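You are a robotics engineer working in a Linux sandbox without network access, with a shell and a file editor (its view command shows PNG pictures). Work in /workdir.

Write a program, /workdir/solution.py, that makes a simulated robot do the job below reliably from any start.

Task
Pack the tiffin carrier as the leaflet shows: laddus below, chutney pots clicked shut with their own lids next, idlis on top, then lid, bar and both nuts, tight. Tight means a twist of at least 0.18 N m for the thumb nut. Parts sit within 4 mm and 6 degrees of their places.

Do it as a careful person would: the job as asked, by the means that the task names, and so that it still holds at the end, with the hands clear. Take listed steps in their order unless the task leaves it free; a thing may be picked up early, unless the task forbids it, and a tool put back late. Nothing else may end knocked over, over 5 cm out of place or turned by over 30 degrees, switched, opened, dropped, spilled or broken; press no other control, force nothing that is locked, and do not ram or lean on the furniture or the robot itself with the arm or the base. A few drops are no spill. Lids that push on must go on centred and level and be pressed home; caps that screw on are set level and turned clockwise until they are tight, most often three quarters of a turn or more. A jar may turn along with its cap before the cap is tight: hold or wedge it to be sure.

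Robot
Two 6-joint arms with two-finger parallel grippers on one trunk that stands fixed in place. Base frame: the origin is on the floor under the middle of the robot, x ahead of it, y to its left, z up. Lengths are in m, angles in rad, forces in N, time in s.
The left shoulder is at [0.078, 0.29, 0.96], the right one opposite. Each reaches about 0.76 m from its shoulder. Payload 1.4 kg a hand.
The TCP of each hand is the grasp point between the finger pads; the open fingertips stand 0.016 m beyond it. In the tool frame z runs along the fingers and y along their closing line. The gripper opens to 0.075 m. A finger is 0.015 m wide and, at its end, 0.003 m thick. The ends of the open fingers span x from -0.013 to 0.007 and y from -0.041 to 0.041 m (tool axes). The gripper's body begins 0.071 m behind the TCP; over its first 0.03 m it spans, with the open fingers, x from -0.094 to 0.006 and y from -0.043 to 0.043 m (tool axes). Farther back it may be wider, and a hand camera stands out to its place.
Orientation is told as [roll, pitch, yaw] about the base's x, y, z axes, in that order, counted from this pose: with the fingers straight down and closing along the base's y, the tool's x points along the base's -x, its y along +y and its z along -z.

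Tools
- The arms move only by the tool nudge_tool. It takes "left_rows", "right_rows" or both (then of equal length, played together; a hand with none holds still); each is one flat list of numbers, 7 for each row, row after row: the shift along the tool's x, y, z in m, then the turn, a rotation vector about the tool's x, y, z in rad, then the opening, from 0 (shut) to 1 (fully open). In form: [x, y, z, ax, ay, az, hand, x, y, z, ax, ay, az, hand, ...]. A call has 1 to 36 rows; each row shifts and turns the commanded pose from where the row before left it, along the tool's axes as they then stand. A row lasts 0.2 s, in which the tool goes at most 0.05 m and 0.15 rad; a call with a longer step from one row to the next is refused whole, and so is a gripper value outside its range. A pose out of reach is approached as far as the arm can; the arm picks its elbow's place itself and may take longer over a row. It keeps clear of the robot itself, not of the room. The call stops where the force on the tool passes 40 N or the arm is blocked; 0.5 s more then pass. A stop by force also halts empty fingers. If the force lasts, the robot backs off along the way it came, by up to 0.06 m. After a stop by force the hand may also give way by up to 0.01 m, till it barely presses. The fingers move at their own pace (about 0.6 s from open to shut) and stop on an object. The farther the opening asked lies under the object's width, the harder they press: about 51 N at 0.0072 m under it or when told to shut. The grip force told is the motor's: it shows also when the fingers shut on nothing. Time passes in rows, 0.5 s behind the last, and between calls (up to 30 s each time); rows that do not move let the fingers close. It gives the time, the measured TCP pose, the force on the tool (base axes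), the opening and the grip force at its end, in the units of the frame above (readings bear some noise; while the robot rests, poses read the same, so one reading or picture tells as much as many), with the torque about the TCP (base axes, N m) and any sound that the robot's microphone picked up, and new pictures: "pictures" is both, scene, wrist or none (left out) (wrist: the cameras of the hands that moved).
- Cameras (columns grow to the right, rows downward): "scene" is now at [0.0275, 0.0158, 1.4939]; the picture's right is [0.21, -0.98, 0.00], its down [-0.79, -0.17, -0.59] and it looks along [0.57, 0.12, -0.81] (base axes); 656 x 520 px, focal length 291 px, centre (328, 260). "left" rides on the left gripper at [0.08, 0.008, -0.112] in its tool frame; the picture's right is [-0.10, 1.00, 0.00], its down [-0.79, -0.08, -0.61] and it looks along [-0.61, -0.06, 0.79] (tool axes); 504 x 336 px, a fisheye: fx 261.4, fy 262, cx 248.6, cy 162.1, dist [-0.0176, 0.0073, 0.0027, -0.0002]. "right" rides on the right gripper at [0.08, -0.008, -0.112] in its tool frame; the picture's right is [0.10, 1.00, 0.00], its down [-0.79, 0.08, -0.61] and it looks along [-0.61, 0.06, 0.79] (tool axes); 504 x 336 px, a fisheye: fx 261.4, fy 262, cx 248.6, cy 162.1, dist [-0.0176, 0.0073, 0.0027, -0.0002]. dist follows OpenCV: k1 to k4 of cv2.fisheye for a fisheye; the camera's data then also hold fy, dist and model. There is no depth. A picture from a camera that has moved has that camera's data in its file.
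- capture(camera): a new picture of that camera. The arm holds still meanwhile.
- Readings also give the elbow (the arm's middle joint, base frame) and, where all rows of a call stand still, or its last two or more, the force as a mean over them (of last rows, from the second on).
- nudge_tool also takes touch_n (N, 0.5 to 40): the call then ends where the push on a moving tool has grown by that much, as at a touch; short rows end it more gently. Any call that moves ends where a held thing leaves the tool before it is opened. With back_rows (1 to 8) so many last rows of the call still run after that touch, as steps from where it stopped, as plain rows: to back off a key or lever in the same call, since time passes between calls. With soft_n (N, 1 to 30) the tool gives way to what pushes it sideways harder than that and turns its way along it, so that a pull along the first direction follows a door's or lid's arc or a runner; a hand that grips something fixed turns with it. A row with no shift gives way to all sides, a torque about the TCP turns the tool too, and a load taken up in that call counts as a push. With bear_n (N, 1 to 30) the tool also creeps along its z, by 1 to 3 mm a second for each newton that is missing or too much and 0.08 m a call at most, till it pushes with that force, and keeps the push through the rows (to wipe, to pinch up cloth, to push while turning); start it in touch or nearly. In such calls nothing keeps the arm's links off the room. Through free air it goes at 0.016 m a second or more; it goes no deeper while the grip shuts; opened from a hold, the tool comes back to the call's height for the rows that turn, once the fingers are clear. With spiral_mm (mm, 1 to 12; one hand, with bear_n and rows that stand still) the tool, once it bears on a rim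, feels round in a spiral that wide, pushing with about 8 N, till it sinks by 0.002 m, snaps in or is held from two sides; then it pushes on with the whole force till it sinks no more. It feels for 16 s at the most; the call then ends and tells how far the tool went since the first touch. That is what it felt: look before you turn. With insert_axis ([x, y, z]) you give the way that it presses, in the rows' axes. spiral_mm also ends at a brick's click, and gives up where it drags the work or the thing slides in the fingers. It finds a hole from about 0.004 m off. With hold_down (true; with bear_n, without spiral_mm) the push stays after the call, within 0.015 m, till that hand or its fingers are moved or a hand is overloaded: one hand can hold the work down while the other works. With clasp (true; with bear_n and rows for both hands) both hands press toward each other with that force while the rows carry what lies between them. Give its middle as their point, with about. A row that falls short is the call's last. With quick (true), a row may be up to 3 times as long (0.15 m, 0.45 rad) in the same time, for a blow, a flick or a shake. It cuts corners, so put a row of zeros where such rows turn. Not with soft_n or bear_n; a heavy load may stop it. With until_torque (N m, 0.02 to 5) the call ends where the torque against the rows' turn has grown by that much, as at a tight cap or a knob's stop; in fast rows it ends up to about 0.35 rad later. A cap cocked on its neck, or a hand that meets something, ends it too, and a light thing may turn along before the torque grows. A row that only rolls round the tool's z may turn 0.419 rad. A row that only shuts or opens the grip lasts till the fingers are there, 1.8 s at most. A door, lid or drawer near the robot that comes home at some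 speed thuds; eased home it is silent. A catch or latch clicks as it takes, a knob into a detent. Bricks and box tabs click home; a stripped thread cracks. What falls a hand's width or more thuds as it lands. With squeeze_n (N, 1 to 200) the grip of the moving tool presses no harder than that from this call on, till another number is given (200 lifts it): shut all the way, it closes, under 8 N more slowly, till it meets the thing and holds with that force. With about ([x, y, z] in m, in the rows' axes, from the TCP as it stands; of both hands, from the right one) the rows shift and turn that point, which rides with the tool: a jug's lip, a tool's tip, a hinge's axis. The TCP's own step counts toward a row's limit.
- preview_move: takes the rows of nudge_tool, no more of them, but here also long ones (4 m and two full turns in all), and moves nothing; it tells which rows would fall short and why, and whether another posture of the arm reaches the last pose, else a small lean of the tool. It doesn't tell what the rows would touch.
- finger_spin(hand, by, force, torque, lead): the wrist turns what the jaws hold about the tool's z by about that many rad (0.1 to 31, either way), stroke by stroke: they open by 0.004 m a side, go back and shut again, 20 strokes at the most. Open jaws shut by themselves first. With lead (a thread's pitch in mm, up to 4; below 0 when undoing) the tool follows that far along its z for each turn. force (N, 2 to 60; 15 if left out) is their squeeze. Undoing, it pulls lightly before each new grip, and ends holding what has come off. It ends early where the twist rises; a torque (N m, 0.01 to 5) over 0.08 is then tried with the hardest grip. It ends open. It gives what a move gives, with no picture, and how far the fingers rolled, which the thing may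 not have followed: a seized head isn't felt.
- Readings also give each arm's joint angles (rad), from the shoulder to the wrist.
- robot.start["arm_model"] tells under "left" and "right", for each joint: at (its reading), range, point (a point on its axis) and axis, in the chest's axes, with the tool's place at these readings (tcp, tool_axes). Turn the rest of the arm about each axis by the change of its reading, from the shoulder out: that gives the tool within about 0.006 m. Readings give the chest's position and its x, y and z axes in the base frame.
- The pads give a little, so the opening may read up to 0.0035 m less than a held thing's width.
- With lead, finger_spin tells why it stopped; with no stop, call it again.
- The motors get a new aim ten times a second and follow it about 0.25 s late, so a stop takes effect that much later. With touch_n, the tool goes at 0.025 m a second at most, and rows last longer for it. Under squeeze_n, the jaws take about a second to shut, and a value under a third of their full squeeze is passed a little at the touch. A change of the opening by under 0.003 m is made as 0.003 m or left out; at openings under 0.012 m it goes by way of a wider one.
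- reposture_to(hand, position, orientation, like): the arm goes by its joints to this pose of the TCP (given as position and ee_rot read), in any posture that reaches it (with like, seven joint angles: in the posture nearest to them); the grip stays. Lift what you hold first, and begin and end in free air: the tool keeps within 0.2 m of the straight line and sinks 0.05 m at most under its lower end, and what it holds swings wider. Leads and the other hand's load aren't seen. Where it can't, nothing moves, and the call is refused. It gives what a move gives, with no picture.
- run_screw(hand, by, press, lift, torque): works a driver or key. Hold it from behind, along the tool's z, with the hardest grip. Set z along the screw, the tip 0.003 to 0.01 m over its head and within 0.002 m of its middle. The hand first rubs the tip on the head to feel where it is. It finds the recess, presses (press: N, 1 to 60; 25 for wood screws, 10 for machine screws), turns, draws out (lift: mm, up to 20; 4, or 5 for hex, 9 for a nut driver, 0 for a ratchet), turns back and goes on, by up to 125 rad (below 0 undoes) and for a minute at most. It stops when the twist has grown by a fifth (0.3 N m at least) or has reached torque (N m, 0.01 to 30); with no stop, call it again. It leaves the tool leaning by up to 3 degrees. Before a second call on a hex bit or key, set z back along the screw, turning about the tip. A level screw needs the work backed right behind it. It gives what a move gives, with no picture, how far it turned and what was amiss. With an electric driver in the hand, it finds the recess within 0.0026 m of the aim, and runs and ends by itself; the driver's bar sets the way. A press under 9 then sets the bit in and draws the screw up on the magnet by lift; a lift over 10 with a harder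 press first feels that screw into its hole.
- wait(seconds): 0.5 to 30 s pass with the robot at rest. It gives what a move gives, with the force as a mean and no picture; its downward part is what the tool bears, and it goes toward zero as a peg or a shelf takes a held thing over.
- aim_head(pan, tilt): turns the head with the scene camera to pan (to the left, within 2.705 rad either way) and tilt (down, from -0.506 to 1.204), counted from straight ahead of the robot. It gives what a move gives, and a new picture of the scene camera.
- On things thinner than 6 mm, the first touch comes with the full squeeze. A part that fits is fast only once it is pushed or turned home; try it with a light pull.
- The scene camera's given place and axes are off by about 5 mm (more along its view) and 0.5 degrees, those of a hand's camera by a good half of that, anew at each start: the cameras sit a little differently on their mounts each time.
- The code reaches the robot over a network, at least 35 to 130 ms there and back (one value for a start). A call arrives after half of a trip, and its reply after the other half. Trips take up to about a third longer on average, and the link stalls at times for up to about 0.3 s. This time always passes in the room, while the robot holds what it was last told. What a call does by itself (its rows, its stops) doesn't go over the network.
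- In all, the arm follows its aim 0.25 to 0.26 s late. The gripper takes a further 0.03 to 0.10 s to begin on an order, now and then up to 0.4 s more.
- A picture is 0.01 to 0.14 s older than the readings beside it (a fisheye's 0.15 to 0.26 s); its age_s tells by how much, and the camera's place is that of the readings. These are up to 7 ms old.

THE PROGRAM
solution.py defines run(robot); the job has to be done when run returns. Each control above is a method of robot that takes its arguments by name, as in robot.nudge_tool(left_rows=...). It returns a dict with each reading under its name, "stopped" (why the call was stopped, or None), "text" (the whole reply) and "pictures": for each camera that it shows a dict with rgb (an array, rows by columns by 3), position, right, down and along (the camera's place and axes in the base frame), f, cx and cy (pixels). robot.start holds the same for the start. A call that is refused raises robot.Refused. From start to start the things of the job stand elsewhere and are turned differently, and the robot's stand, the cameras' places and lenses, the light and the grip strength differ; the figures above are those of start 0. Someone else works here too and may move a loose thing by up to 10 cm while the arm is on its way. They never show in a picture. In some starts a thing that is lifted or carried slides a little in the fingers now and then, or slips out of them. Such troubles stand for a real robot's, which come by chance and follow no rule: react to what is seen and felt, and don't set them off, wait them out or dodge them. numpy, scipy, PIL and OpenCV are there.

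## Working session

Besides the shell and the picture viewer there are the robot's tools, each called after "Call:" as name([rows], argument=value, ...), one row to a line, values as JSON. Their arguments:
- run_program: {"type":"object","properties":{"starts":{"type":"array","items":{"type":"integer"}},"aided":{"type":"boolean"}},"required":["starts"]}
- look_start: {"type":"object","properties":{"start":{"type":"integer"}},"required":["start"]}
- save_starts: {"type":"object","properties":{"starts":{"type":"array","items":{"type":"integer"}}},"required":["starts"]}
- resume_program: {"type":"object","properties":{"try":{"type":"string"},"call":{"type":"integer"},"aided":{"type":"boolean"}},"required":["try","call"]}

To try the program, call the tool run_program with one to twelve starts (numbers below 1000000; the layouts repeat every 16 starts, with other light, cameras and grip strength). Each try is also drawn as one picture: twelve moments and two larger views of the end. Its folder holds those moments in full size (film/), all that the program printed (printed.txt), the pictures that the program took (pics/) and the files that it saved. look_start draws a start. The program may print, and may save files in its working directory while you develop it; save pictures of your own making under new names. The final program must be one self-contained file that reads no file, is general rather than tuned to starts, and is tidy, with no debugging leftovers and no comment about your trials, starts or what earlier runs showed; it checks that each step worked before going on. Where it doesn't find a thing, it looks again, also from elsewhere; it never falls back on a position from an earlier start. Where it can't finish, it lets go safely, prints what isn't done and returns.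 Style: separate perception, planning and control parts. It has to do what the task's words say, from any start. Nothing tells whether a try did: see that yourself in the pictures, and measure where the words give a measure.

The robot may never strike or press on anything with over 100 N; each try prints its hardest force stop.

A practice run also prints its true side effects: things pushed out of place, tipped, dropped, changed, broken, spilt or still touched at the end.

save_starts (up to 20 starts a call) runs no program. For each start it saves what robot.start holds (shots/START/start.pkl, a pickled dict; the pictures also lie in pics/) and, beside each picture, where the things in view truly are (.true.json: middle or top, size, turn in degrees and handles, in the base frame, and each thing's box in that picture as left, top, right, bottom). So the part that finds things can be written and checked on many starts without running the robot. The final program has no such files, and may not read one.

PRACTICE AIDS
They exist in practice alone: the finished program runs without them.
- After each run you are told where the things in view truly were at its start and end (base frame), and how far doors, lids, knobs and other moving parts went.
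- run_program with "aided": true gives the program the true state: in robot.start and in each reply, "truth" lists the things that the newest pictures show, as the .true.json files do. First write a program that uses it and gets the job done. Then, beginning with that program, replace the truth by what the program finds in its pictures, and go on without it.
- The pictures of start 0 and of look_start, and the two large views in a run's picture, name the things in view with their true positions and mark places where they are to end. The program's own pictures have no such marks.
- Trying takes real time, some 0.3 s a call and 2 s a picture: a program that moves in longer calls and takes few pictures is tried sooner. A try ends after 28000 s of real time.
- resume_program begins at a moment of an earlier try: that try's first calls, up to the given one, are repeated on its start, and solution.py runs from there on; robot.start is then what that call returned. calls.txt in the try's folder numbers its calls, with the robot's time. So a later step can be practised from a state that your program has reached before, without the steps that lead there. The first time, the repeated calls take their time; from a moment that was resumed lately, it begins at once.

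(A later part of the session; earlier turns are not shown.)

```bash
cd /workdir && cat src/h_job.py src/i_steps.py src/j_pack.py
```

```text
# =====================================================================================
# The job.
# =====================================================================================

PARKED = {"left": (0.14, 0.48, 0.99, 0.0, 0.0, 0.9), "right": (0.21, -0.30, 1.0, 0.0, 0.0, 0.0)}
PARTS = {"left": [(Tin(), 3), (Lid(), 1)],
         "right": [(Laddu(), 4), (Idli(), 4), (Cap("red"), 1), (Cap("green"), 1), (Pot("red"), 1), (Pot("green"), 1),
                   (Bar(), 1), (Nut(), 2)]}


class Surveyor:
    def __init__(self, robot):
        self.robot = robot
        self.world = World(robot.start)
        self.planner = Planner(self.world)
        self.hands = {name: Hand(robot, self.world, self.planner, name) for name in HANDS}
        self.trays, self.frame, self.seat_votes = {}, None, {}

    # ---- looking round ----

    def park(self, hand):
        hand.go(hand_pose(PARKED[hand.name]))

    def overview(self, pan=0.1, tilt=0.98):
        reply = self.robot.aim_head(pan=pan, tilt=tilt)
        self.hands["left"].take_readings(reply)
        picture = self.world.develop("scene", reply["pictures"]["scene"])
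        self.world.observe(picture, 3)
        return picture

    def find_layout(self):
        world = self.world
        for hand in self.hands.values():
            self.park(hand)
        for pan, tilt in ((0.1, 0.98), (0.35, 0.9), (-0.2, 0.9), (0.1, 1.15)):
            picture = self.overview(pan, tilt)
            for T in world.find_trays(picture):
                if all(gap(T, tray.pose)[0] > 0.2 for tray in world.all(Tray)):
                    world.track(picture, world.add(Tray(), T, on_level(0.01, 0.04)), 3)
            if len(world.all(Tray)) == 2:
                self.trays = dict(zip(HANDS, sorted(world.all(Tray), key=lambda tray: -tray.pose[1, 3])))
                middle = np.mean([tray.pose[:3, 3] for tray in self.trays.values()], 0)
                for T in world.find(picture, Frame(), middle, 0.24, TABLE_Z):
                    if world.ground(T[:3, 3]) == TABLE_Z:
                        self.frame = world.add(Frame(), T, on_level(0.005, 0.1))
                        self.frame.packed = True
                        world.track(picture, self.frame)
                        self.planner.unknown_top = TABLE_Z + TRAY_FLOOR + HANDLE_Z + HANDLE_R
                        return
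        raise Setback("the trays and the frame were not found")

    def stock(self, side):
        return [thing for thing in self.world.things if any(thing.part is part for part, _ in PARTS[side])]

    def missing(self, side, credit=0):
        counts = [(part, count - sum(t.part is part and t.credit >= credit for t in self.world.things))
                  for part, count in PARTS[side]]
        return [(part, count) for part, count in counts if count > 0]

    def take_stock(self, picture, side):
        world = self.world
        for thing in self.stock(side):
            if thing.credit <= 0 or thing.sight == "missed" and thing.credit < 3:
                world.remove(thing)
        for part, count in self.missing(side):
            for T in world.find(picture, part, self.trays[side].pose[:3, 3], 0.2):
                if count > 0 and world.is_vacant(part, T):
                    world.track(picture, world.add(part, T, first_spread(part)))
                    count -= 1
        for tin in world.all(Tin):
            if tin.sight == "seen":
                self.seat_votes[tin] = self.seat_votes.get(tin, 0.0) + world.seat_evidence(picture, tin)

    def tour(self, hand, point, distances, count, tries=2):
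        """Yields pictures of a point from several sides."""
        for view in self.planner.viewpoints(hand.name, point, distances, count, hand.opening):
            if hand.arm.slack(view) > 0.03:
                try:
                    hand.go(view)
                except Setback:
                    continue
                yield hand.look(tries)

    def calibrate(self, side):
        """Fixes an arm's errors by the edges of its tray, till several views in a row agree."""
        hand, tray = self.hands[side], self.trays[side]
        before = self.world.state()
        for _ in range(3):
            agreed = 0
            for count in (1, 4):
                for _ in self.tour(hand, tray.pose[:3, 3] - 0.08 * EX, (0.29, 0.38), count, 3):
                    agreed += 1 if tray.sight == "seen" and tray.share > 0.65 else -1
            if agreed >= 3:
                return
            self.world.restore(before)
        raise Setback(f"the {side} hand's camera does not show its tray where it should")

    def survey(self, side):
        """Looks at a tray from many sides: this finds its parts and calibrates the arm further."""
        hand, tray = self.hands[side], self.trays[side]
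        self.calibrate(side)
        for offset, count in ((0.01, 4), (0.08, 2), (-0.03, 3), (0.1, 3), (0.03, 4)):
            for picture in self.tour(hand, tray.pose[:3, 3] + offset * EX, (0.22, 0.33), count):
                self.take_stock(picture, side)
            if not self.missing(side, credit=2):
                break
        if self.missing(side, credit=1):
            raise Setback("not found: " + ", ".join(part.name for part, _ in self.missing(side, credit=1)))
        list(self.tour(hand, self.frame.pose[:3, 3] + 0.04 * EZ, (0.26, 0.38), 2, 3))
        self.park(hand)


# =====================================================================================
# Handling: picking things up, fitting them, and making good what goes wrong.
# =====================================================================================

ROUGH = Tolerance(0.002, 0.005, 0.03, 0.04)
FAIR = Tolerance(0.0009, 0.0012, 0.025, 0.02)
LOOSE = Tolerance(0.001, 0.0012, 0.04, 0.1)
CLOSE = Tolerance(0.0007, 0.0015, 0.025, 0.008)
SLIDE = np.array([0.0006, 0.0001, 0.0006, 0.008, 0.015, 0.008])     # of a thing in the fingers, between two looks
SEARCH = [(0.0, 0.0), (0.0, 0.0), *(0.002 * heading(np.arange(4) * np.pi / 2)[:, :2]),
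          *(0.0035 * heading((np.arange(4) + 0.5) * np.pi / 2)[:, :2])]


class Handler(Surveyor):
    def look(self, hand, tries=1):
        """Takes a picture; what is not where it should be is looked for near there."""
        world, load = self.world, hand.held
        if load and load.part.period:
            world.loosen([load], SLIDE, hand.at)
        picture = hand.look(tries)
        if load and load.part.period and load.share < 0.65:
            world.regain(picture, load, 5 * SLIDE, hand.at)
        for thing in world.things:
            if thing.sight == "missed" and not (thing.packed or thing.holder or isinstance(thing.part, Tray)):
                world.refind(picture, thing)
        return picture

    def locate(self, hand, thing):
        """Looks round for a thing, first near where it was."""
        places = [(thing.pose[:3, 3], 4)] + [(other.pose[:3, 3], 3) for other in (self.trays[hand.name], self.frame)]
        for place, count in places:
            for picture in self.tour(hand, np.r_[place[:2], TABLE_Z + 0.02], (0.24, 0.36), count):
                if thing.sight == "seen" or self.world.refind(picture, thing, 0.2, place):
                    return
        raise Setback(f"the {thing} was not found")

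    def confirm(self, hand, thing, place):
        """Makes sure that a thing still stands at this place."""
        self.look(hand)
        if thing.sight == "missed":
            hand.come_out()
            self.locate(hand, thing)
        distance, angle = gap(place, thing.pose)
        if thing.sight == "missed" or distance > 0.008 or thing.part.period and angle > 0.12:
            raise Setback(f"the {thing} has been moved")

    def pick(self, hand, thing, hold):
        part, place = thing.part, thing.pose
        hand.opening = part.width + part.spare
        hand.go(shifted(place @ hold, EZ * HOVER))
        self.confirm(hand, thing, place)
        hand.way_out = hand.at[2, 3]
        hand.straight(shifted(thing.pose @ hold, EZ * 0.001))
        hand.settle(thing.pose @ hold, FAIR, tries=6)
        self.confirm(hand, thing, place)
        hand.shut_on(thing, hold)
        hand.come_out()
        self.look(hand, 2)

    def fetch(self, hand, things, goals):
        """Picks up one of these things, unless the hand has one; gives it and its goal."""
        if not hand.held:
            self.pick(hand, *self.planner.best_hold(hand.name, things, goals)[1:])
        return hand.held, self.planner.best_goal(hand.name, hand.held, goals)

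    def recover(self, hand):
        """After a setback: gets the hand into the open, and finds again what it has lost."""
        thing = hand.held
        dropped = thing and not hand.grips(thing.part)
        if dropped:
            self.world.set_down(thing)
        elif not thing and hand.opening == 0:
            hand.set_grip(hand.width + 0.012, hand.squeeze)
        hand.come_out()
        if dropped:
            self.locate(hand, thing)

    def persist(self, step, *arguments, tries=5):
        """Does a step, and tries it again after setbacks."""
        for left in range(tries)[::-1]:
            try:
                return step(*arguments)
            except Setback as setback:
                print(setback)
                if not left:
                    raise
                for hand in self.hands.values():
                    self.recover(hand)

    # ---- the carrier ----

    def carrier(self):
        return [thing for thing in self.world.things if thing.packed and not thing.covered]

    def height(self, thing, goal, points):
        """How high the highest of these points of a thing stands over its place at the goal."""
        return (apply(inverse(goal.pose) @ self.world.where(thing), points) - points)[..., 2].max()

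    def approach(self, hand, goal):
        """Carries a thing to above its goal, by way of a pose from which the carrier shows."""
        hover = hand.bringing(goal.above(goal.lift))
        shifts = [r * heading(a) + z * EZ for r, z in ((0.05, 0.005), (0.08, 0.01)) for a in np.arange(12) * np.pi / 6]
        if hand.held.part.radius > 0.05:
            view = self.planner.clearest(hand.name, np.array([shifted(hover, by) for by in shifts]), self.carrier(), hand.width)
            if view is not None:
                hand.go(view, 0.02)
                self.look(hand, 2)
        hand.go(hand.bringing(goal.above(goal.lift)), 0.02)
        self.look(hand, 2)
        hand.way_out = hand.at[2, 3]
        hand.settle(hand.bringing(goal.above(goal.lift)), ROUGH, hand.held.pose[:3, 3], 4)

    def enter(self, hand, goal, mouth, holes):
        """Brings the holes of a held part over the rods' tips, which it meets this high over its goal."""
        thing = hand.held
        point = apply(thing.pose, holes.mean(0))
        for x, y in SEARCH:
            aim = goal.moved(pose(p=[x, y, 0]))
            hand.straight(hand.bringing(aim.above(mouth + 0.004)))
            self.look(hand)
            hand.settle(hand.bringing(aim.above(mouth + 0.0035)), CLOSE, point)
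            hand.dip(0.012, point)
            self.look(hand)
            if self.height(thing, goal, holes) < mouth - 0.004:
                return
            hand.dip(-0.012, point)
        raise Setback(f"the {thing} does not go onto the rods")

    def lower(self, hand, goal, tolerance, overshoot):
        """Takes a held thing straight down to its goal."""
        thing = hand.held
        hand.straight(hand.bringing(goal.above(0.007)), free=False)
        self.look(hand)
        hand.settle(hand.bringing(goal.above(0.006)), tolerance, thing.pose[:3, 3], 8)
        hand.straight(hand.bringing(goal.above(-overshoot)), 0.004, free=False)

    def leave(self, hand, T, spread, base):
        """Lets go of a thing, which comes to rest at about this pose on another, and looks at it."""
        thing = hand.held
        hand.let_go()
        self.world.put(thing, T, spread, base)
        thing.packed = True
        self.world.loosen(self.world.group(self.frame), on_level(0.0005, 0.004))
        hand.come_out()
        self.look(hand, 2)


# =====================================================================================
# The steps of the leaflet.
# =====================================================================================

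class Packer(Handler):
    def __init__(self, robot):
        super().__init__(robot)
        self.stack = []         # what has been threaded on the rods
        self.busy = None

    def use(self, name):
        """The hand for the next step; the other one makes way."""
        if self.busy and self.busy != name:
            self.park(self.hands[self.busy])
            self.world.loosen(self.world.group(self.frame), on_level(0.002, 0.01))
        self.busy = name
        return self.hands[name]

    def loose(self, kind, colour=None):
        return [thing for thing in self.world.all(kind) if not thing.packed and colour in (None, thing.part.colour)]

    def look_round(self):
        self.find_layout()
        for side in HANDS[::-1]:
            self.survey(side)
        self.planner.unknown_top = TABLE_Z
        tins = sorted(self.world.all(Tin), key=lambda tin: -self.seat_votes.get(tin, 0.0))
        for tin in tins:
            tin.part = PotTin() if tin is tins[0] else DividedTin()

    def table_edge(self, y):
        """How far ahead the table begins."""
        world, picture = self.world, self.overview()
        first_tray = min(tray.pose[0, 3] for tray in self.trays.values()) - TRAY_HALF_X
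        places, wood, free = world.top_view(picture, "wood", np.array([first_tray - 0.04, y, TABLE_Z]), 0.09)
        wooden = wood.sum(1) > 0.8 * free.sum(1) + 10
        return places[wooden.argmax(), 0, 0] + 0.01 if wooden.any() else first_tray

    def work_spot(self):
        """Where both arms reach over the frame."""
        y = max(apply(self.trays["right"].pose, [-0.13, TRAY_HALF_Y, 0])[1] + 0.085, -0.06)
        spot = np.array([max(self.table_edge(y) + 0.07, 0.27), y, TABLE_Z])
        return flat_pose(*spot, bearing(spot - self.world.arms["right"].kin.shoulder) - np.pi / 2)

    def place_frame(self):
        frame, world, goal = self.frame, self.world, Goal(None, self.work_spot(), 0.03)
        for _ in range(4):
            distance, angle = min((gap(frame.pose @ T, goal.pose) for T in frame.part.turns()), key=lambda g: g[1])
            if distance < 0.015 and angle < 0.15 and not frame.holder:
                return
            hand = self.use(frame.holder or max(HANDS, key=lambda name: self.planner.best_hold(name, [frame], [goal])[0]))
            _, turned = self.fetch(hand, [frame], [goal])
            hand.go(hand.bringing(turned.above(goal.lift)), 0.016)
            self.look(hand, 2)
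            hand.way_out = hand.at[2, 3] + 0.02
            hand.straight(hand.bringing(turned.above(0.008)))
            hand.straight(hand.bringing(turned.above(-0.002)), 0.004, free=False)
            hand.let_go()
            world.set_down(frame)
            hand.come_out()
            self.locate(hand, frame)
        raise Setback("the frame does not stay where it is put")

    def thread(self, name, kind):
        """Puts a tin, the lid or the bar on the rods, down onto what is there."""
        hand, things = self.use(name), self.loose(kind)
        part = things[0].part
        z = PLATE_H + TIN_STEP * min(len(self.stack), 3) + (LID_EAR_Z if kind is Bar else 0.0)
        mouth, holes = ROD_TOP - part.hole - z, grid([-ROD_X, ROD_X], [0], [part.hole])
        thing, goal = self.fetch(hand, things, [Goal(self.frame, pose(p=EZ * z), mouth + 0.014)])
        self.approach(hand, goal)
        self.enter(hand, goal, mouth, holes)
        self.lower(hand, goal, FAIR, 0.003)
        for covered in self.carrier():
            covered.covered = not covered.part.period
        hand.way_out = max(hand.at[2, 3] + 0.03, TABLE_Z + ROD_TOP + 0.01)
        self.leave(hand, goal.pose, np.array([0.001, 0.001, 0.0015, 0.015, 0.015, 0.012]), self.frame)
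        self.stack.append(thing)

    def add_food(self, kind):
        """Puts a laddu or an idli into the free quarter of the top tin that is hardest to reach."""
        hand, tin, things = self.use("right"), self.stack[-1], self.loose(kind)
        part = things[0].part
        taken = [apply(inverse(tin.pose), thing.pose[:3, 3]) for thing in self.world.all(kind) if thing.packed]
        places = [place for place in FOOD_RING * heading((np.arange(4) + 0.5) * np.pi / 2)
                  if not any((np.sign(place[:2]) == np.sign(other[:2])).all() for other in taken)]
        quarters = [[Goal(tin, pose(p=place + EZ * (TIN_FLOOR + drop)), TIN_H + 0.008, 0.5 * drop)
                     for drop in (0.002, 0.005)] for place in places]
        goals = min(quarters, key=lambda goals: self.planner.goal_ease(hand.name, part, goals[1], part.holds()).max())
        thing, goal = self.fetch(hand, things, goals)
        self.approach(hand, goal)
        self.lower(hand, goal, LOOSE, 0.0)
        hand.settle(hand.bringing(goal.pose), LOOSE, thing.pose[:3, 3], 3)
        rest = goal.base.pose @ pose(p=[*goal.offset[:2, 3], TIN_FLOOR])
        self.leave(hand, rest, np.array([0.003, 0.003, 0.001, 0.0, 0.0, 0.0]), tin)

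    def add_pot(self, colour):
        hand, tin = self.use("right"), self.stack[-1]
        side = np.sign(tin.pose[1, 0]) * (1 if colour == "green" else -1)
        goals = [Goal(tin, pose(p=[side * SEAT_X, 0, TIN_FLOOR]), TIN_H + 0.012)]
        pot, goal = self.fetch(hand, self.loose(Pot, colour), goals)
        self.approach(hand, goal)
        self.lower(hand, goal, FAIR, 0.002)
        self.leave(hand, goal.pose, np.array([0.001, 0.001, 0.001, 0.01, 0.01, 0.0]), tin)

    def add_cap(self, colour):
        hand = self.use("right")
        pot = next(pot for pot in self.world.all(Pot) if pot.part.colour == colour)
        cap, goal = self.fetch(hand, self.loose(Cap, colour), [Goal(pot, pose(p=EZ * (POT_H - 0.004)), 0.035)])
        self.approach(hand, goal)
        self.lower(hand, goal, CLOSE, 0.003)
        pot.covered = True
        self.leave(hand, goal.pose, np.array([0.001, 0.001, 0.002, 0.03, 0.03, 0.0]), pot)

    def click(self, colour):
        """Presses a pot's lid home with the shut fingers."""
        hand = self.use("right")
        pot, cap = (next(thing for thing in self.world.all(kind) if thing.part.colour == colour) for kind in (Pot, Cap))
        T = self.planner.best_push(hand.name, apply(cap.pose, EZ * CAP_H), [pot, cap])
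        push, hand.opening = inverse(cap.pose) @ T, 0.0
        hand.go(shifted(T, 0.025 * EZ))
        self.look(hand)
        hand.way_out = hand.at[2, 3]
        hand.straight(shifted(cap.pose @ push, 0.004 * EZ))
        hand.settle(shifted(cap.pose @ push, 0.003 * EZ), LOOSE, FINGERTIP[0], 5)
        hand.straight(shifted(cap.pose @ push, -0.002 * EZ), 0.004, free=False)
        clicked = any(hand.press(force, FINGERTIP[0]) for force in (8, 14, 20, 26, 32))
        hand.come_out()
        self.world.loosen([cap], np.array([0.0005, 0.0005, 0.003, 0.02, 0.02, 0.0]))
        self.look(hand, 2)
        print("click", clicked)

    def steps(self):
        return ([("finding the parts", self.look_round), ("the frame", self.place_frame),
                 ("the first tin", self.thread, "left", DividedTin)]
                + [("a laddu", self.add_food, Laddu)] * 4
                + [("the pot tin", self.thread, "left", PotTin)]
                + [(f"the {colour} pot", self.add_pot, colour) for colour in ("green", "red")]
                + [(f"the {colour} pot's lid", step, colour) for colour in ("green", "red") for step in (self.add_cap, self.click)]
                + [("the top tin", self.thread, "left", DividedTin)]
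                + [("an idli", self.add_food, Idli)] * 4
                + [("the lid", self.thread, "left", Lid), ("the bar", self.thread, "right", Bar)])
```

```bash
cd /workdir && cat src/e_world.py
```

```text
# =====================================================================================
# Perception 2: the world. One Kalman filter holds the errors of both arms, of the scene
# camera and of every thing's pose, so each picture calibrates the robot as well.
# =====================================================================================

HANDS = ("left", "right")
CELL = 0.002
GOOD_SHARE = 0.5


def other_hand(hand):
    return HANDS[1 - HANDS.index(hand)]


def on_level(shift, yaw):
    """Spread of a pose that may change only by sliding on a level top."""
    return np.array([shift, shift, 0.0, 0.0, 0.0, yaw])


def all_round(shift, angle):
    return np.array([shift] * 3 + [angle] * 3)


def first_spread(part):
    spread = on_level(0.004, 0.08 if part.period else 0.0)
    spread[2] = LADDU_CUP if isinstance(part, Laddu) else 0.0
    return spread


def placed_cans(cans, T):
    cans = np.array(cans, float).reshape(-1, 6)
    feet = apply(T, cans[:, [0, 1, 4]])
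    return np.c_[feet[:, :2], cans[:, 2:4], feet[:, 2], feet[:, 2] + cans[:, 5] - cans[:, 4]]


class Thing:
    def __init__(self, part, T, slot):
        self.part = part
        self.pose = T           # in the holder's tool frame while it is held, else in the base frame
        self.slot = slot
        self.holder = None
        self.packed = False     # moves along with the frame
        self.covered = False    # no longer worth looking for
        self.lost = False
        self.sight = "unseen"   # in the last picture: "seen", "missed" or "unseen"
        self.share = 0.0
        self.credit = 0         # times seen, less times missed

    def __repr__(self):
        return self.part.name


class World:
    def __init__(self, start):
        self.arms = {hand: ArmModel(start, hand) for hand in HANDS}
        self.slots = {"left": slice(0, 36), "right": slice(36, 72), "scene": slice(72, 78)}
        self.doubt = np.diag(np.r_[ArmModel.SPREAD, ArmModel.SPREAD, 0.005, 0.005, 0.008, [0.01] * 3] ** 2)
        self.scene_error = np.zeros(6)
        self.last_q = {hand: arm.q for hand, arm in self.arms.items()}
        self.gains = {camera: (np.ones(3), 0) for camera in self.slots}
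        self.things = []

    # ---- state ----

    def add(self, part, T, spread):
        n = len(self.doubt)
        self.things.append(Thing(part, T, slice(n, n + 6)))
        self.doubt = np.pad(self.doubt, (0, 6))
        self.doubt[n:, n:] = np.diag(spread ** 2)
        return self.things[-1]

    def remove(self, thing):
        self.things.remove(thing)
        self.doubt[thing.slot] = 0
        self.doubt[:, thing.slot] = 0

    def state(self):
        return (self.doubt.copy(), self.scene_error, [arm.errors.copy() for arm in self.arms.values()],
                [thing.pose for thing in self.things])

    def restore(self, state):
        """Forgets what was learnt since that state."""
        self.doubt, self.scene_error = state[0].copy(), state[1]
        for arm, errors in zip(self.arms.values(), state[2]):
            arm.errors = errors.copy()
        for thing, T in zip(self.things, state[3]):
            thing.pose = T

    def all(self, kind):
        return [thing for thing in self.things if isinstance(thing.part, kind)]

    def where(self, thing):
        return self.arms[thing.holder].tool() @ thing.pose if thing.holder else thing.pose

    def camera(self, picture):
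        if picture.camera == "scene":
            return picture.stated @ small_move(self.scene_error)
        return self.arms[picture.camera].camera()

    def cans(self, without=()):
        """Bulk of the things, in the base frame."""
        return np.vstack([placed_cans([], np.eye(4))] + [placed_cans(thing.part.cans(), self.where(thing))
                                                         for thing in self.things if not (thing in without or thing.lost)])

    def ground(self, point):
        """Height of the tray or table under a point."""
        for tray in self.all(Tray):
            x, y, _ = np.abs(apply(inverse(tray.pose), point))
            if x < TRAY_HALF_X and y < TRAY_HALF_Y:
                return TABLE_Z + TRAY_FLOOR
        return TABLE_Z

    def hand_motion(self, hand):
        J = np.zeros((6, len(self.doubt)))
        if hand:
            J[:, self.slots[hand]] = self.arms[hand].sensitivity()
        return J

    def camera_motion(self, picture):
        J = self.hand_motion(picture.camera if picture.camera in HANDS else None)
        last = self.slots[picture.camera].stop
        J[:, last - 6:last] = adjoint(self.camera(picture))
        return J

    def relative_motion(self, thing, motion):
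        """How a thing moves (in its own frame) with the state, against something that has this motion."""
        J = adjoint(inverse(self.where(thing))) @ (self.hand_motion(thing.holder) - motion)
        J[:, thing.slot] += np.eye(6)
        return J

    def correct(self, x):
        for hand, arm in self.arms.items():
            arm.errors = arm.errors + x[self.slots[hand]]
        self.scene_error = self.scene_error + x[self.slots["scene"]]
        for thing in self.things:
            thing.pose = thing.pose @ small_move(x[thing.slot])

    def loosen(self, things, spread, about_pose=None):
        """These things may have moved together by so much, in the axes of a pose (else of the first)."""
        about_pose = self.where(things[0]) if about_pose is None else about_pose
        G = np.zeros((len(self.doubt), 6))
        for thing in things:
            G[thing.slot] = adjoint(inverse(self.where(thing)) @ about_pose) * spread
        self.doubt += G @ G.T

    def group(self, thing):
        return [thing] + [other for other in self.things if thing.packed and other.packed and other is not thing]

    def hand_over(self, thing, holder):
        """Lets a thing ride with a hand, or with the table if the holder is None."""
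        T, J = self.where(thing), self.relative_motion(thing, self.hand_motion(holder))
        self.doubt[thing.slot] = J @ self.doubt
        self.doubt[:, thing.slot] = self.doubt @ J.T
        thing.holder = holder
        thing.pose = inverse(self.arms[holder].tool()) @ T if holder else T

    def put(self, thing, T, spread, on=None):
        """Sets a thing's pose (base frame) afresh; if it rests on another, it shares that one's doubt."""
        thing.pose, thing.holder, thing.lost = T, None, False
        J = np.zeros((6, len(self.doubt)))
        if on:
            J[:, on.slot] = adjoint(inverse(T) @ on.pose)
        self.doubt[thing.slot] = J @ self.doubt
        self.doubt[:, thing.slot] = self.doubt @ J.T
        self.doubt[thing.slot, thing.slot] += np.diag(spread ** 2)

    def set_down(self, thing):
        """A thing has come to stand level on the table or a tray, about under where it left the hand."""
        T = self.where(thing)
        self.put(thing, flat_pose(*T[:2, 3], self.ground(T[:3, 3]), yaw_of(T)), first_spread(thing.part))

    def let_drift(self):
        """What the arm models do not explain changes as the arms move."""
        for hand, arm in self.arms.items():
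            keep = 0.98 * np.exp(-np.linalg.norm((arm.q - self.last_q[hand]) * [3, 3, 3, 2, 2, 1]))
            index = np.arange(len(self.doubt))[self.slots[hand]][ArmModel.DRIFT]
            arm.errors[ArmModel.DRIFT] *= keep
            self.doubt[index] *= keep
            self.doubt[:, index] *= keep
            self.doubt[index, index] += (1 - keep ** 2) * ArmModel.DRIFT_SPREAD ** 2
            self.last_q[hand] = arm.q

    # ---- pictures ----

    def develop(self, camera, shot):
        """Makes a picture of a shot: colours balanced, the robot masked out."""
        (old, weight), (new, count) = self.gains[camera], colour_gains(shot)
        if count:
            self.gains[camera] = (old * weight + new * count) / (weight + count), weight + count
        picture = Picture(camera, shot, self.gains[camera][0])
        self.let_drift()
        to_camera = inverse(self.camera(picture))
        for hand, arm in self.arms.items():
            if hand == camera:
                picture.cover(carried(to_camera @ arm.tool(), hand_spheres(arm.opening)[:-len(CAMERA_BOOM)]), 4)
            else:
                picture.cover(carried(to_camera, arm.spheres()), 5)
        return picture

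    def shown(self, picture, part, T, without):
        """Which points of a part's outline are in plain view at this pose."""
        camera = self.camera(picture)
        eye = apply(inverse(T), camera[:3, 3])
        points = joined(part.outline(eye))[0]
        seen = apply(inverse(camera) @ T, points)
        shown = (seen[:, 2] > 0.02) & (np.linalg.norm(seen, axis=1) < (1.5 if picture.camera == "scene" else 0.55))
        if (shown & picture.is_free(picture.pixel(seen))).sum() < 8:
            return np.zeros(len(points), bool)
        if part.period:
            shown &= ~hidden(points, eye, np.array(part.cans()), -0.0007)
        return shown & ~hidden(apply(T, points) + 0.0015 * EZ, camera[:3, 3], self.cans(without), 0.001)

    def observe(self, picture, tries=1):
        """Fits every known thing in the picture, the surest first, and learns from each."""
        for thing in sorted(self.things, key=lambda t: (t.holder != picture.camera, -t.part.radius)):
            thing.sight = "unseen"
            if not (thing.covered or thing.lost):
                self.track(picture, thing, tries)

    def track(self, picture, thing, tries=1):
        shown = self.shown(picture, thing.part, self.where(thing), [thing])
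        if not shown.any():
            return
        J = self.relative_motion(thing, self.camera_motion(picture))
        doubt = J @ self.doubt @ J.T + np.diag(on_level(0.001, 0.015 if thing.part.period else 0.0) ** 2)
        guess = inverse(self.camera(picture)) @ self.where(thing)
        if isinstance(thing.part, Tray) and np.trace(doubt[:3, :3]) > 0.005 ** 2:
            guess, doubt = rough_tray_pose(picture, guess, doubt)
        best, dice = None, np.random.default_rng(0)
        for attempt in range(tries):
            off = dice.multivariate_normal(np.zeros(6), doubt, check_valid="ignore") * (attempt > 0)
            sighting = Sighting(picture, thing.part, guess @ small_move(off), doubt, shown)
            if best is None or sighting.support > best.support:
                best = sighting
            if best.share > 0.8:
                break
        thing.share, thing.sight = best.share, "unseen"
        if best.expected < max(12, 0.2 * len(shown)):
            return
        if best.share >= GOOD_SHARE:
            thing.sight = "seen"
            thing.credit += 1
            self.fuse(picture, thing, best)
        elif best.share < 0.35:
            thing.sight = "missed"
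            thing.credit -= 1

    def regain(self, picture, thing, spread, about_pose=None):
        """Looks for a thing in a wider range round where it should be."""
        before, sight, share = self.state(), thing.sight, thing.share
        self.loosen(self.group(thing), spread, about_pose)
        self.track(picture, thing, 10)
        if thing.sight != "seen" or thing.share < share + 0.05:
            self.restore(before)
            thing.sight, thing.share = sight, share

    def fuse(self, picture, thing, sighting):
        def linearised():
            miss = move_of(inverse(self.where(thing)) @ self.camera(picture) @ sighting.pose)
            H = sighting.rows @ self.relative_motion(thing, self.camera_motion(picture))
            return sighting.rows @ miss + sighting.rest, H, H @ self.doubt @ H.T + np.eye(len(H))

        miss, H, S = linearised()
        if miss @ np.linalg.solve(S, miss) > 30:
            if thing.holder:
                self.loosen([thing], all_round(0.002, 0.04))
            elif thing.packed:
                self.loosen(self.group(thing), on_level(0.002, 0.02))
                self.loosen([thing], all_round(0.0005, 0.005) * (not isinstance(thing.part, Frame)))
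            elif not isinstance(thing.part, Tray):
                self.loosen([thing], on_level(0.003, 0.03 if thing.part.period else 0.0))
            miss, H, S = linearised()
        noise = max(1.0, miss @ np.linalg.solve(S, miss) / 12)
        x = np.zeros(len(self.doubt))
        for _ in range(2):
            miss, H, S = linearised()
            gain = np.linalg.solve(S + (noise ** 2 - 1) * np.eye(len(H)), H @ self.doubt).T
            step = gain @ (miss + H @ x) - x
            self.correct(step)
            x += step
        self.doubt -= gain @ H @ self.doubt
        self.doubt = (self.doubt + self.doubt.T) / 2

    # ---- finding things afresh ----

    def top_view(self, picture, colour, centre, half):
        """Cells on a level through the centre: their places, which have the colour, which are in view."""
        ticks = np.arange(-half, half, CELL)
        places = (grid(ticks, ticks, [0.0]) + centre).reshape(len(ticks), len(ticks), 3)
        seen = apply(inverse(self.camera(picture)), places)
        at = picture.pixel(seen)
        free = picture.is_free(at) & (seen[..., 2] > 0.02)
        return places, np.float32(free & picture.has_colour(at, colour)), np.float32(free)

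    def find_trays(self, picture):
        """Poses of the trays that show in the picture."""
        places, purple, _ = self.top_view(picture, "purple", np.array([0.55, 0.0, TABLE_Z + TRAY_RIM]), 0.85)
        purple = cv2.morphologyEx(np.uint8(purple), cv2.MORPH_OPEN, np.ones((3, 3), np.uint8))
        labels, count = ndimage.label(ndimage.binary_closing(purple, iterations=3))
        poses = []
        for label in range(1, count + 1):
            points = np.float32(places[labels == label][:, :2])
            if len(points) * CELL ** 2 > 0.025:
                (x, y), size, angle = cv2.minAreaRect(points)
                if 0.27 < min(size) and max(size) < 0.38:
                    poses.append(flat_pose(x, y, TABLE_Z, wrap(np.radians(angle), np.pi / 2)))
        return poses

    def patches(self, picture, part, centre, half):
        """Places and turns at which a patch of the part's colour has about its shape, the best first."""
        places, coloured, free = self.top_view(picture, part.colour, centre + EZ * part.face, half + 0.09)
        cans = np.array(part.cans(), float)
        size = int((np.abs(cans[:, 0]) + cans[:, 3]).max() / CELL) + 6
        cells = grid(*[np.arange(-size, size + 1) * CELL] * 2, [0.0])
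        yaws = np.arange(0, part.period, np.pi / 18) if part.period else [0.0]
        scores = []
        for yaw in yaws:
            local = cells @ turn(EZ * yaw)
            outside = (np.linalg.norm(local[:, None, :2] - cans[:, :2], axis=2) - cans[:, 3]).min(1)
            score = 0.0
            for sign, kernel in ((1, (outside < 0) & (outside > -0.025)), (-1, (outside > 0.003) & (outside < 0.011))):
                kernel = np.float32(kernel.reshape(2 * size + 1, -1)) / kernel.sum()
                score += sign * cv2.filter2D(coloured, -1, kernel) / np.maximum(cv2.filter2D(free, -1, kernel), 0.6)
            scores.append(score)
        best = np.max(scores, 0)
        near = np.abs(places - centre)[..., :2].max(-1) < half
        peaks = np.argwhere(near & (best > 0.22) & (best >= ndimage.maximum_filter(best, 11)))
        peaks = sorted(map(tuple, peaks), key=lambda cell: -best[cell])[:10]
        return [(places[cell], yaws[np.argmax([score[cell] for score in scores])]) for cell in peaks]

    def is_vacant(self, part, T):
        return not any(self.overlaps(part, T, other.part, other.pose) for other in self.things
                       if not (other.lost or other.holder))

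    def find(self, picture, part, centre, half, level=None):
        """Poses at which a part that is not yet known shows near a place, the clearest first."""
        level_at = self.ground if level is None else lambda point: level
        found = []
        for place, yaw in self.patches(picture, part, np.r_[centre[:2], level_at(centre)], half):
            T = flat_pose(*place[:2], level_at(place), yaw)
            if not self.is_vacant(part, T):
                continue
            camera, shown = self.camera(picture), self.shown(picture, part, T, [])
            if shown.sum() < 0.4 * len(shown):
                continue
            doubt = np.diag(np.array([0.004, 0.004, 0.001, 0.004, 0.004, 0.1 if part.period else 0.0]) ** 2)
            sighting = Sighting(picture, part, inverse(camera) @ T, doubt, shown)
            if sighting.share > 0.6 and sighting.expected > 0.4 * len(shown):
                T = camera @ sighting.pose
                found.append((sighting.support, flat_pose(*T[:2, 3], level_at(place), yaw_of(T))))
        return [T for _, T in sorted(found, key=lambda pair: -pair[0])]

    def refind(self, picture, thing, half=0.13, centre=None):
        """Looks for a thing that may have been moved; what is packed with it moves along."""
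        group, old = self.group(thing), thing.pose
        for member in group:
            member.lost = True
        found = self.find(picture, thing.part, old[:3, 3] if centre is None else centre, half,
                          old[2, 3] if thing.packed else None)
        for member in group:
            member.lost = False
        if found:
            new = min(found[0] @ thing.part.turns(), key=lambda T: gap(T, old)[1])
            if thing.packed:
                for member in group:
                    member.pose = new @ inverse(old) @ member.pose
                self.loosen(group, first_spread(thing.part))
            else:
                self.put(thing, new, first_spread(thing.part))
            self.track(picture, thing)
        return bool(found)

    @staticmethod
    def overlaps(part, T, other, other_T):
        if isinstance(other, Tray) or not -other.height + 0.005 < other_T[2, 3] - T[2, 3] < part.height - 0.005:
            return False
        return any(np.linalg.norm((apply(other_T, [x, y, 0]) - T[:3, 3])[:2]) < 0.8 * (r + part.radius)
                   for x, y, _, r, _, _ in other.cans() if not (other.height > part.height + 0.01 and r > 0.05
                                                                and T[2, 3] > other_T[2, 3] + 0.001))

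    def seat_evidence(self, picture, tin):
        """Positive where a tin shows the two seats of the pots, negative where it shows dividers."""
        T = inverse(self.camera(picture)) @ self.where(tin)
        eye = inverse(T)[:3, 3]
        seats = [ring(np.array([s * SEAT_X, 0, SEAT_H]), SEAT_R, "steel", 40) for s in (1, -1)]
        walls = [line(-0.05 * a + EZ * DIVIDER_H, 0.05 * a + EZ * DIVIDER_H, b, "steel", 40) for a, b in ((EX, EY), (EY, EX))]
        means = []
        for points, _, out, _ in (joined(seats), joined(walls)):
            strength, free = picture.line_strength(apply(T, points), out @ T[:3, :3].T)
            free &= ~hidden(points, eye, np.array(tin.part.cans()), 0.001)
            if free.sum() < 20:
                return 0.0
            means.append(np.median(strength[free]))
        return float(means[0] - means[1])
```

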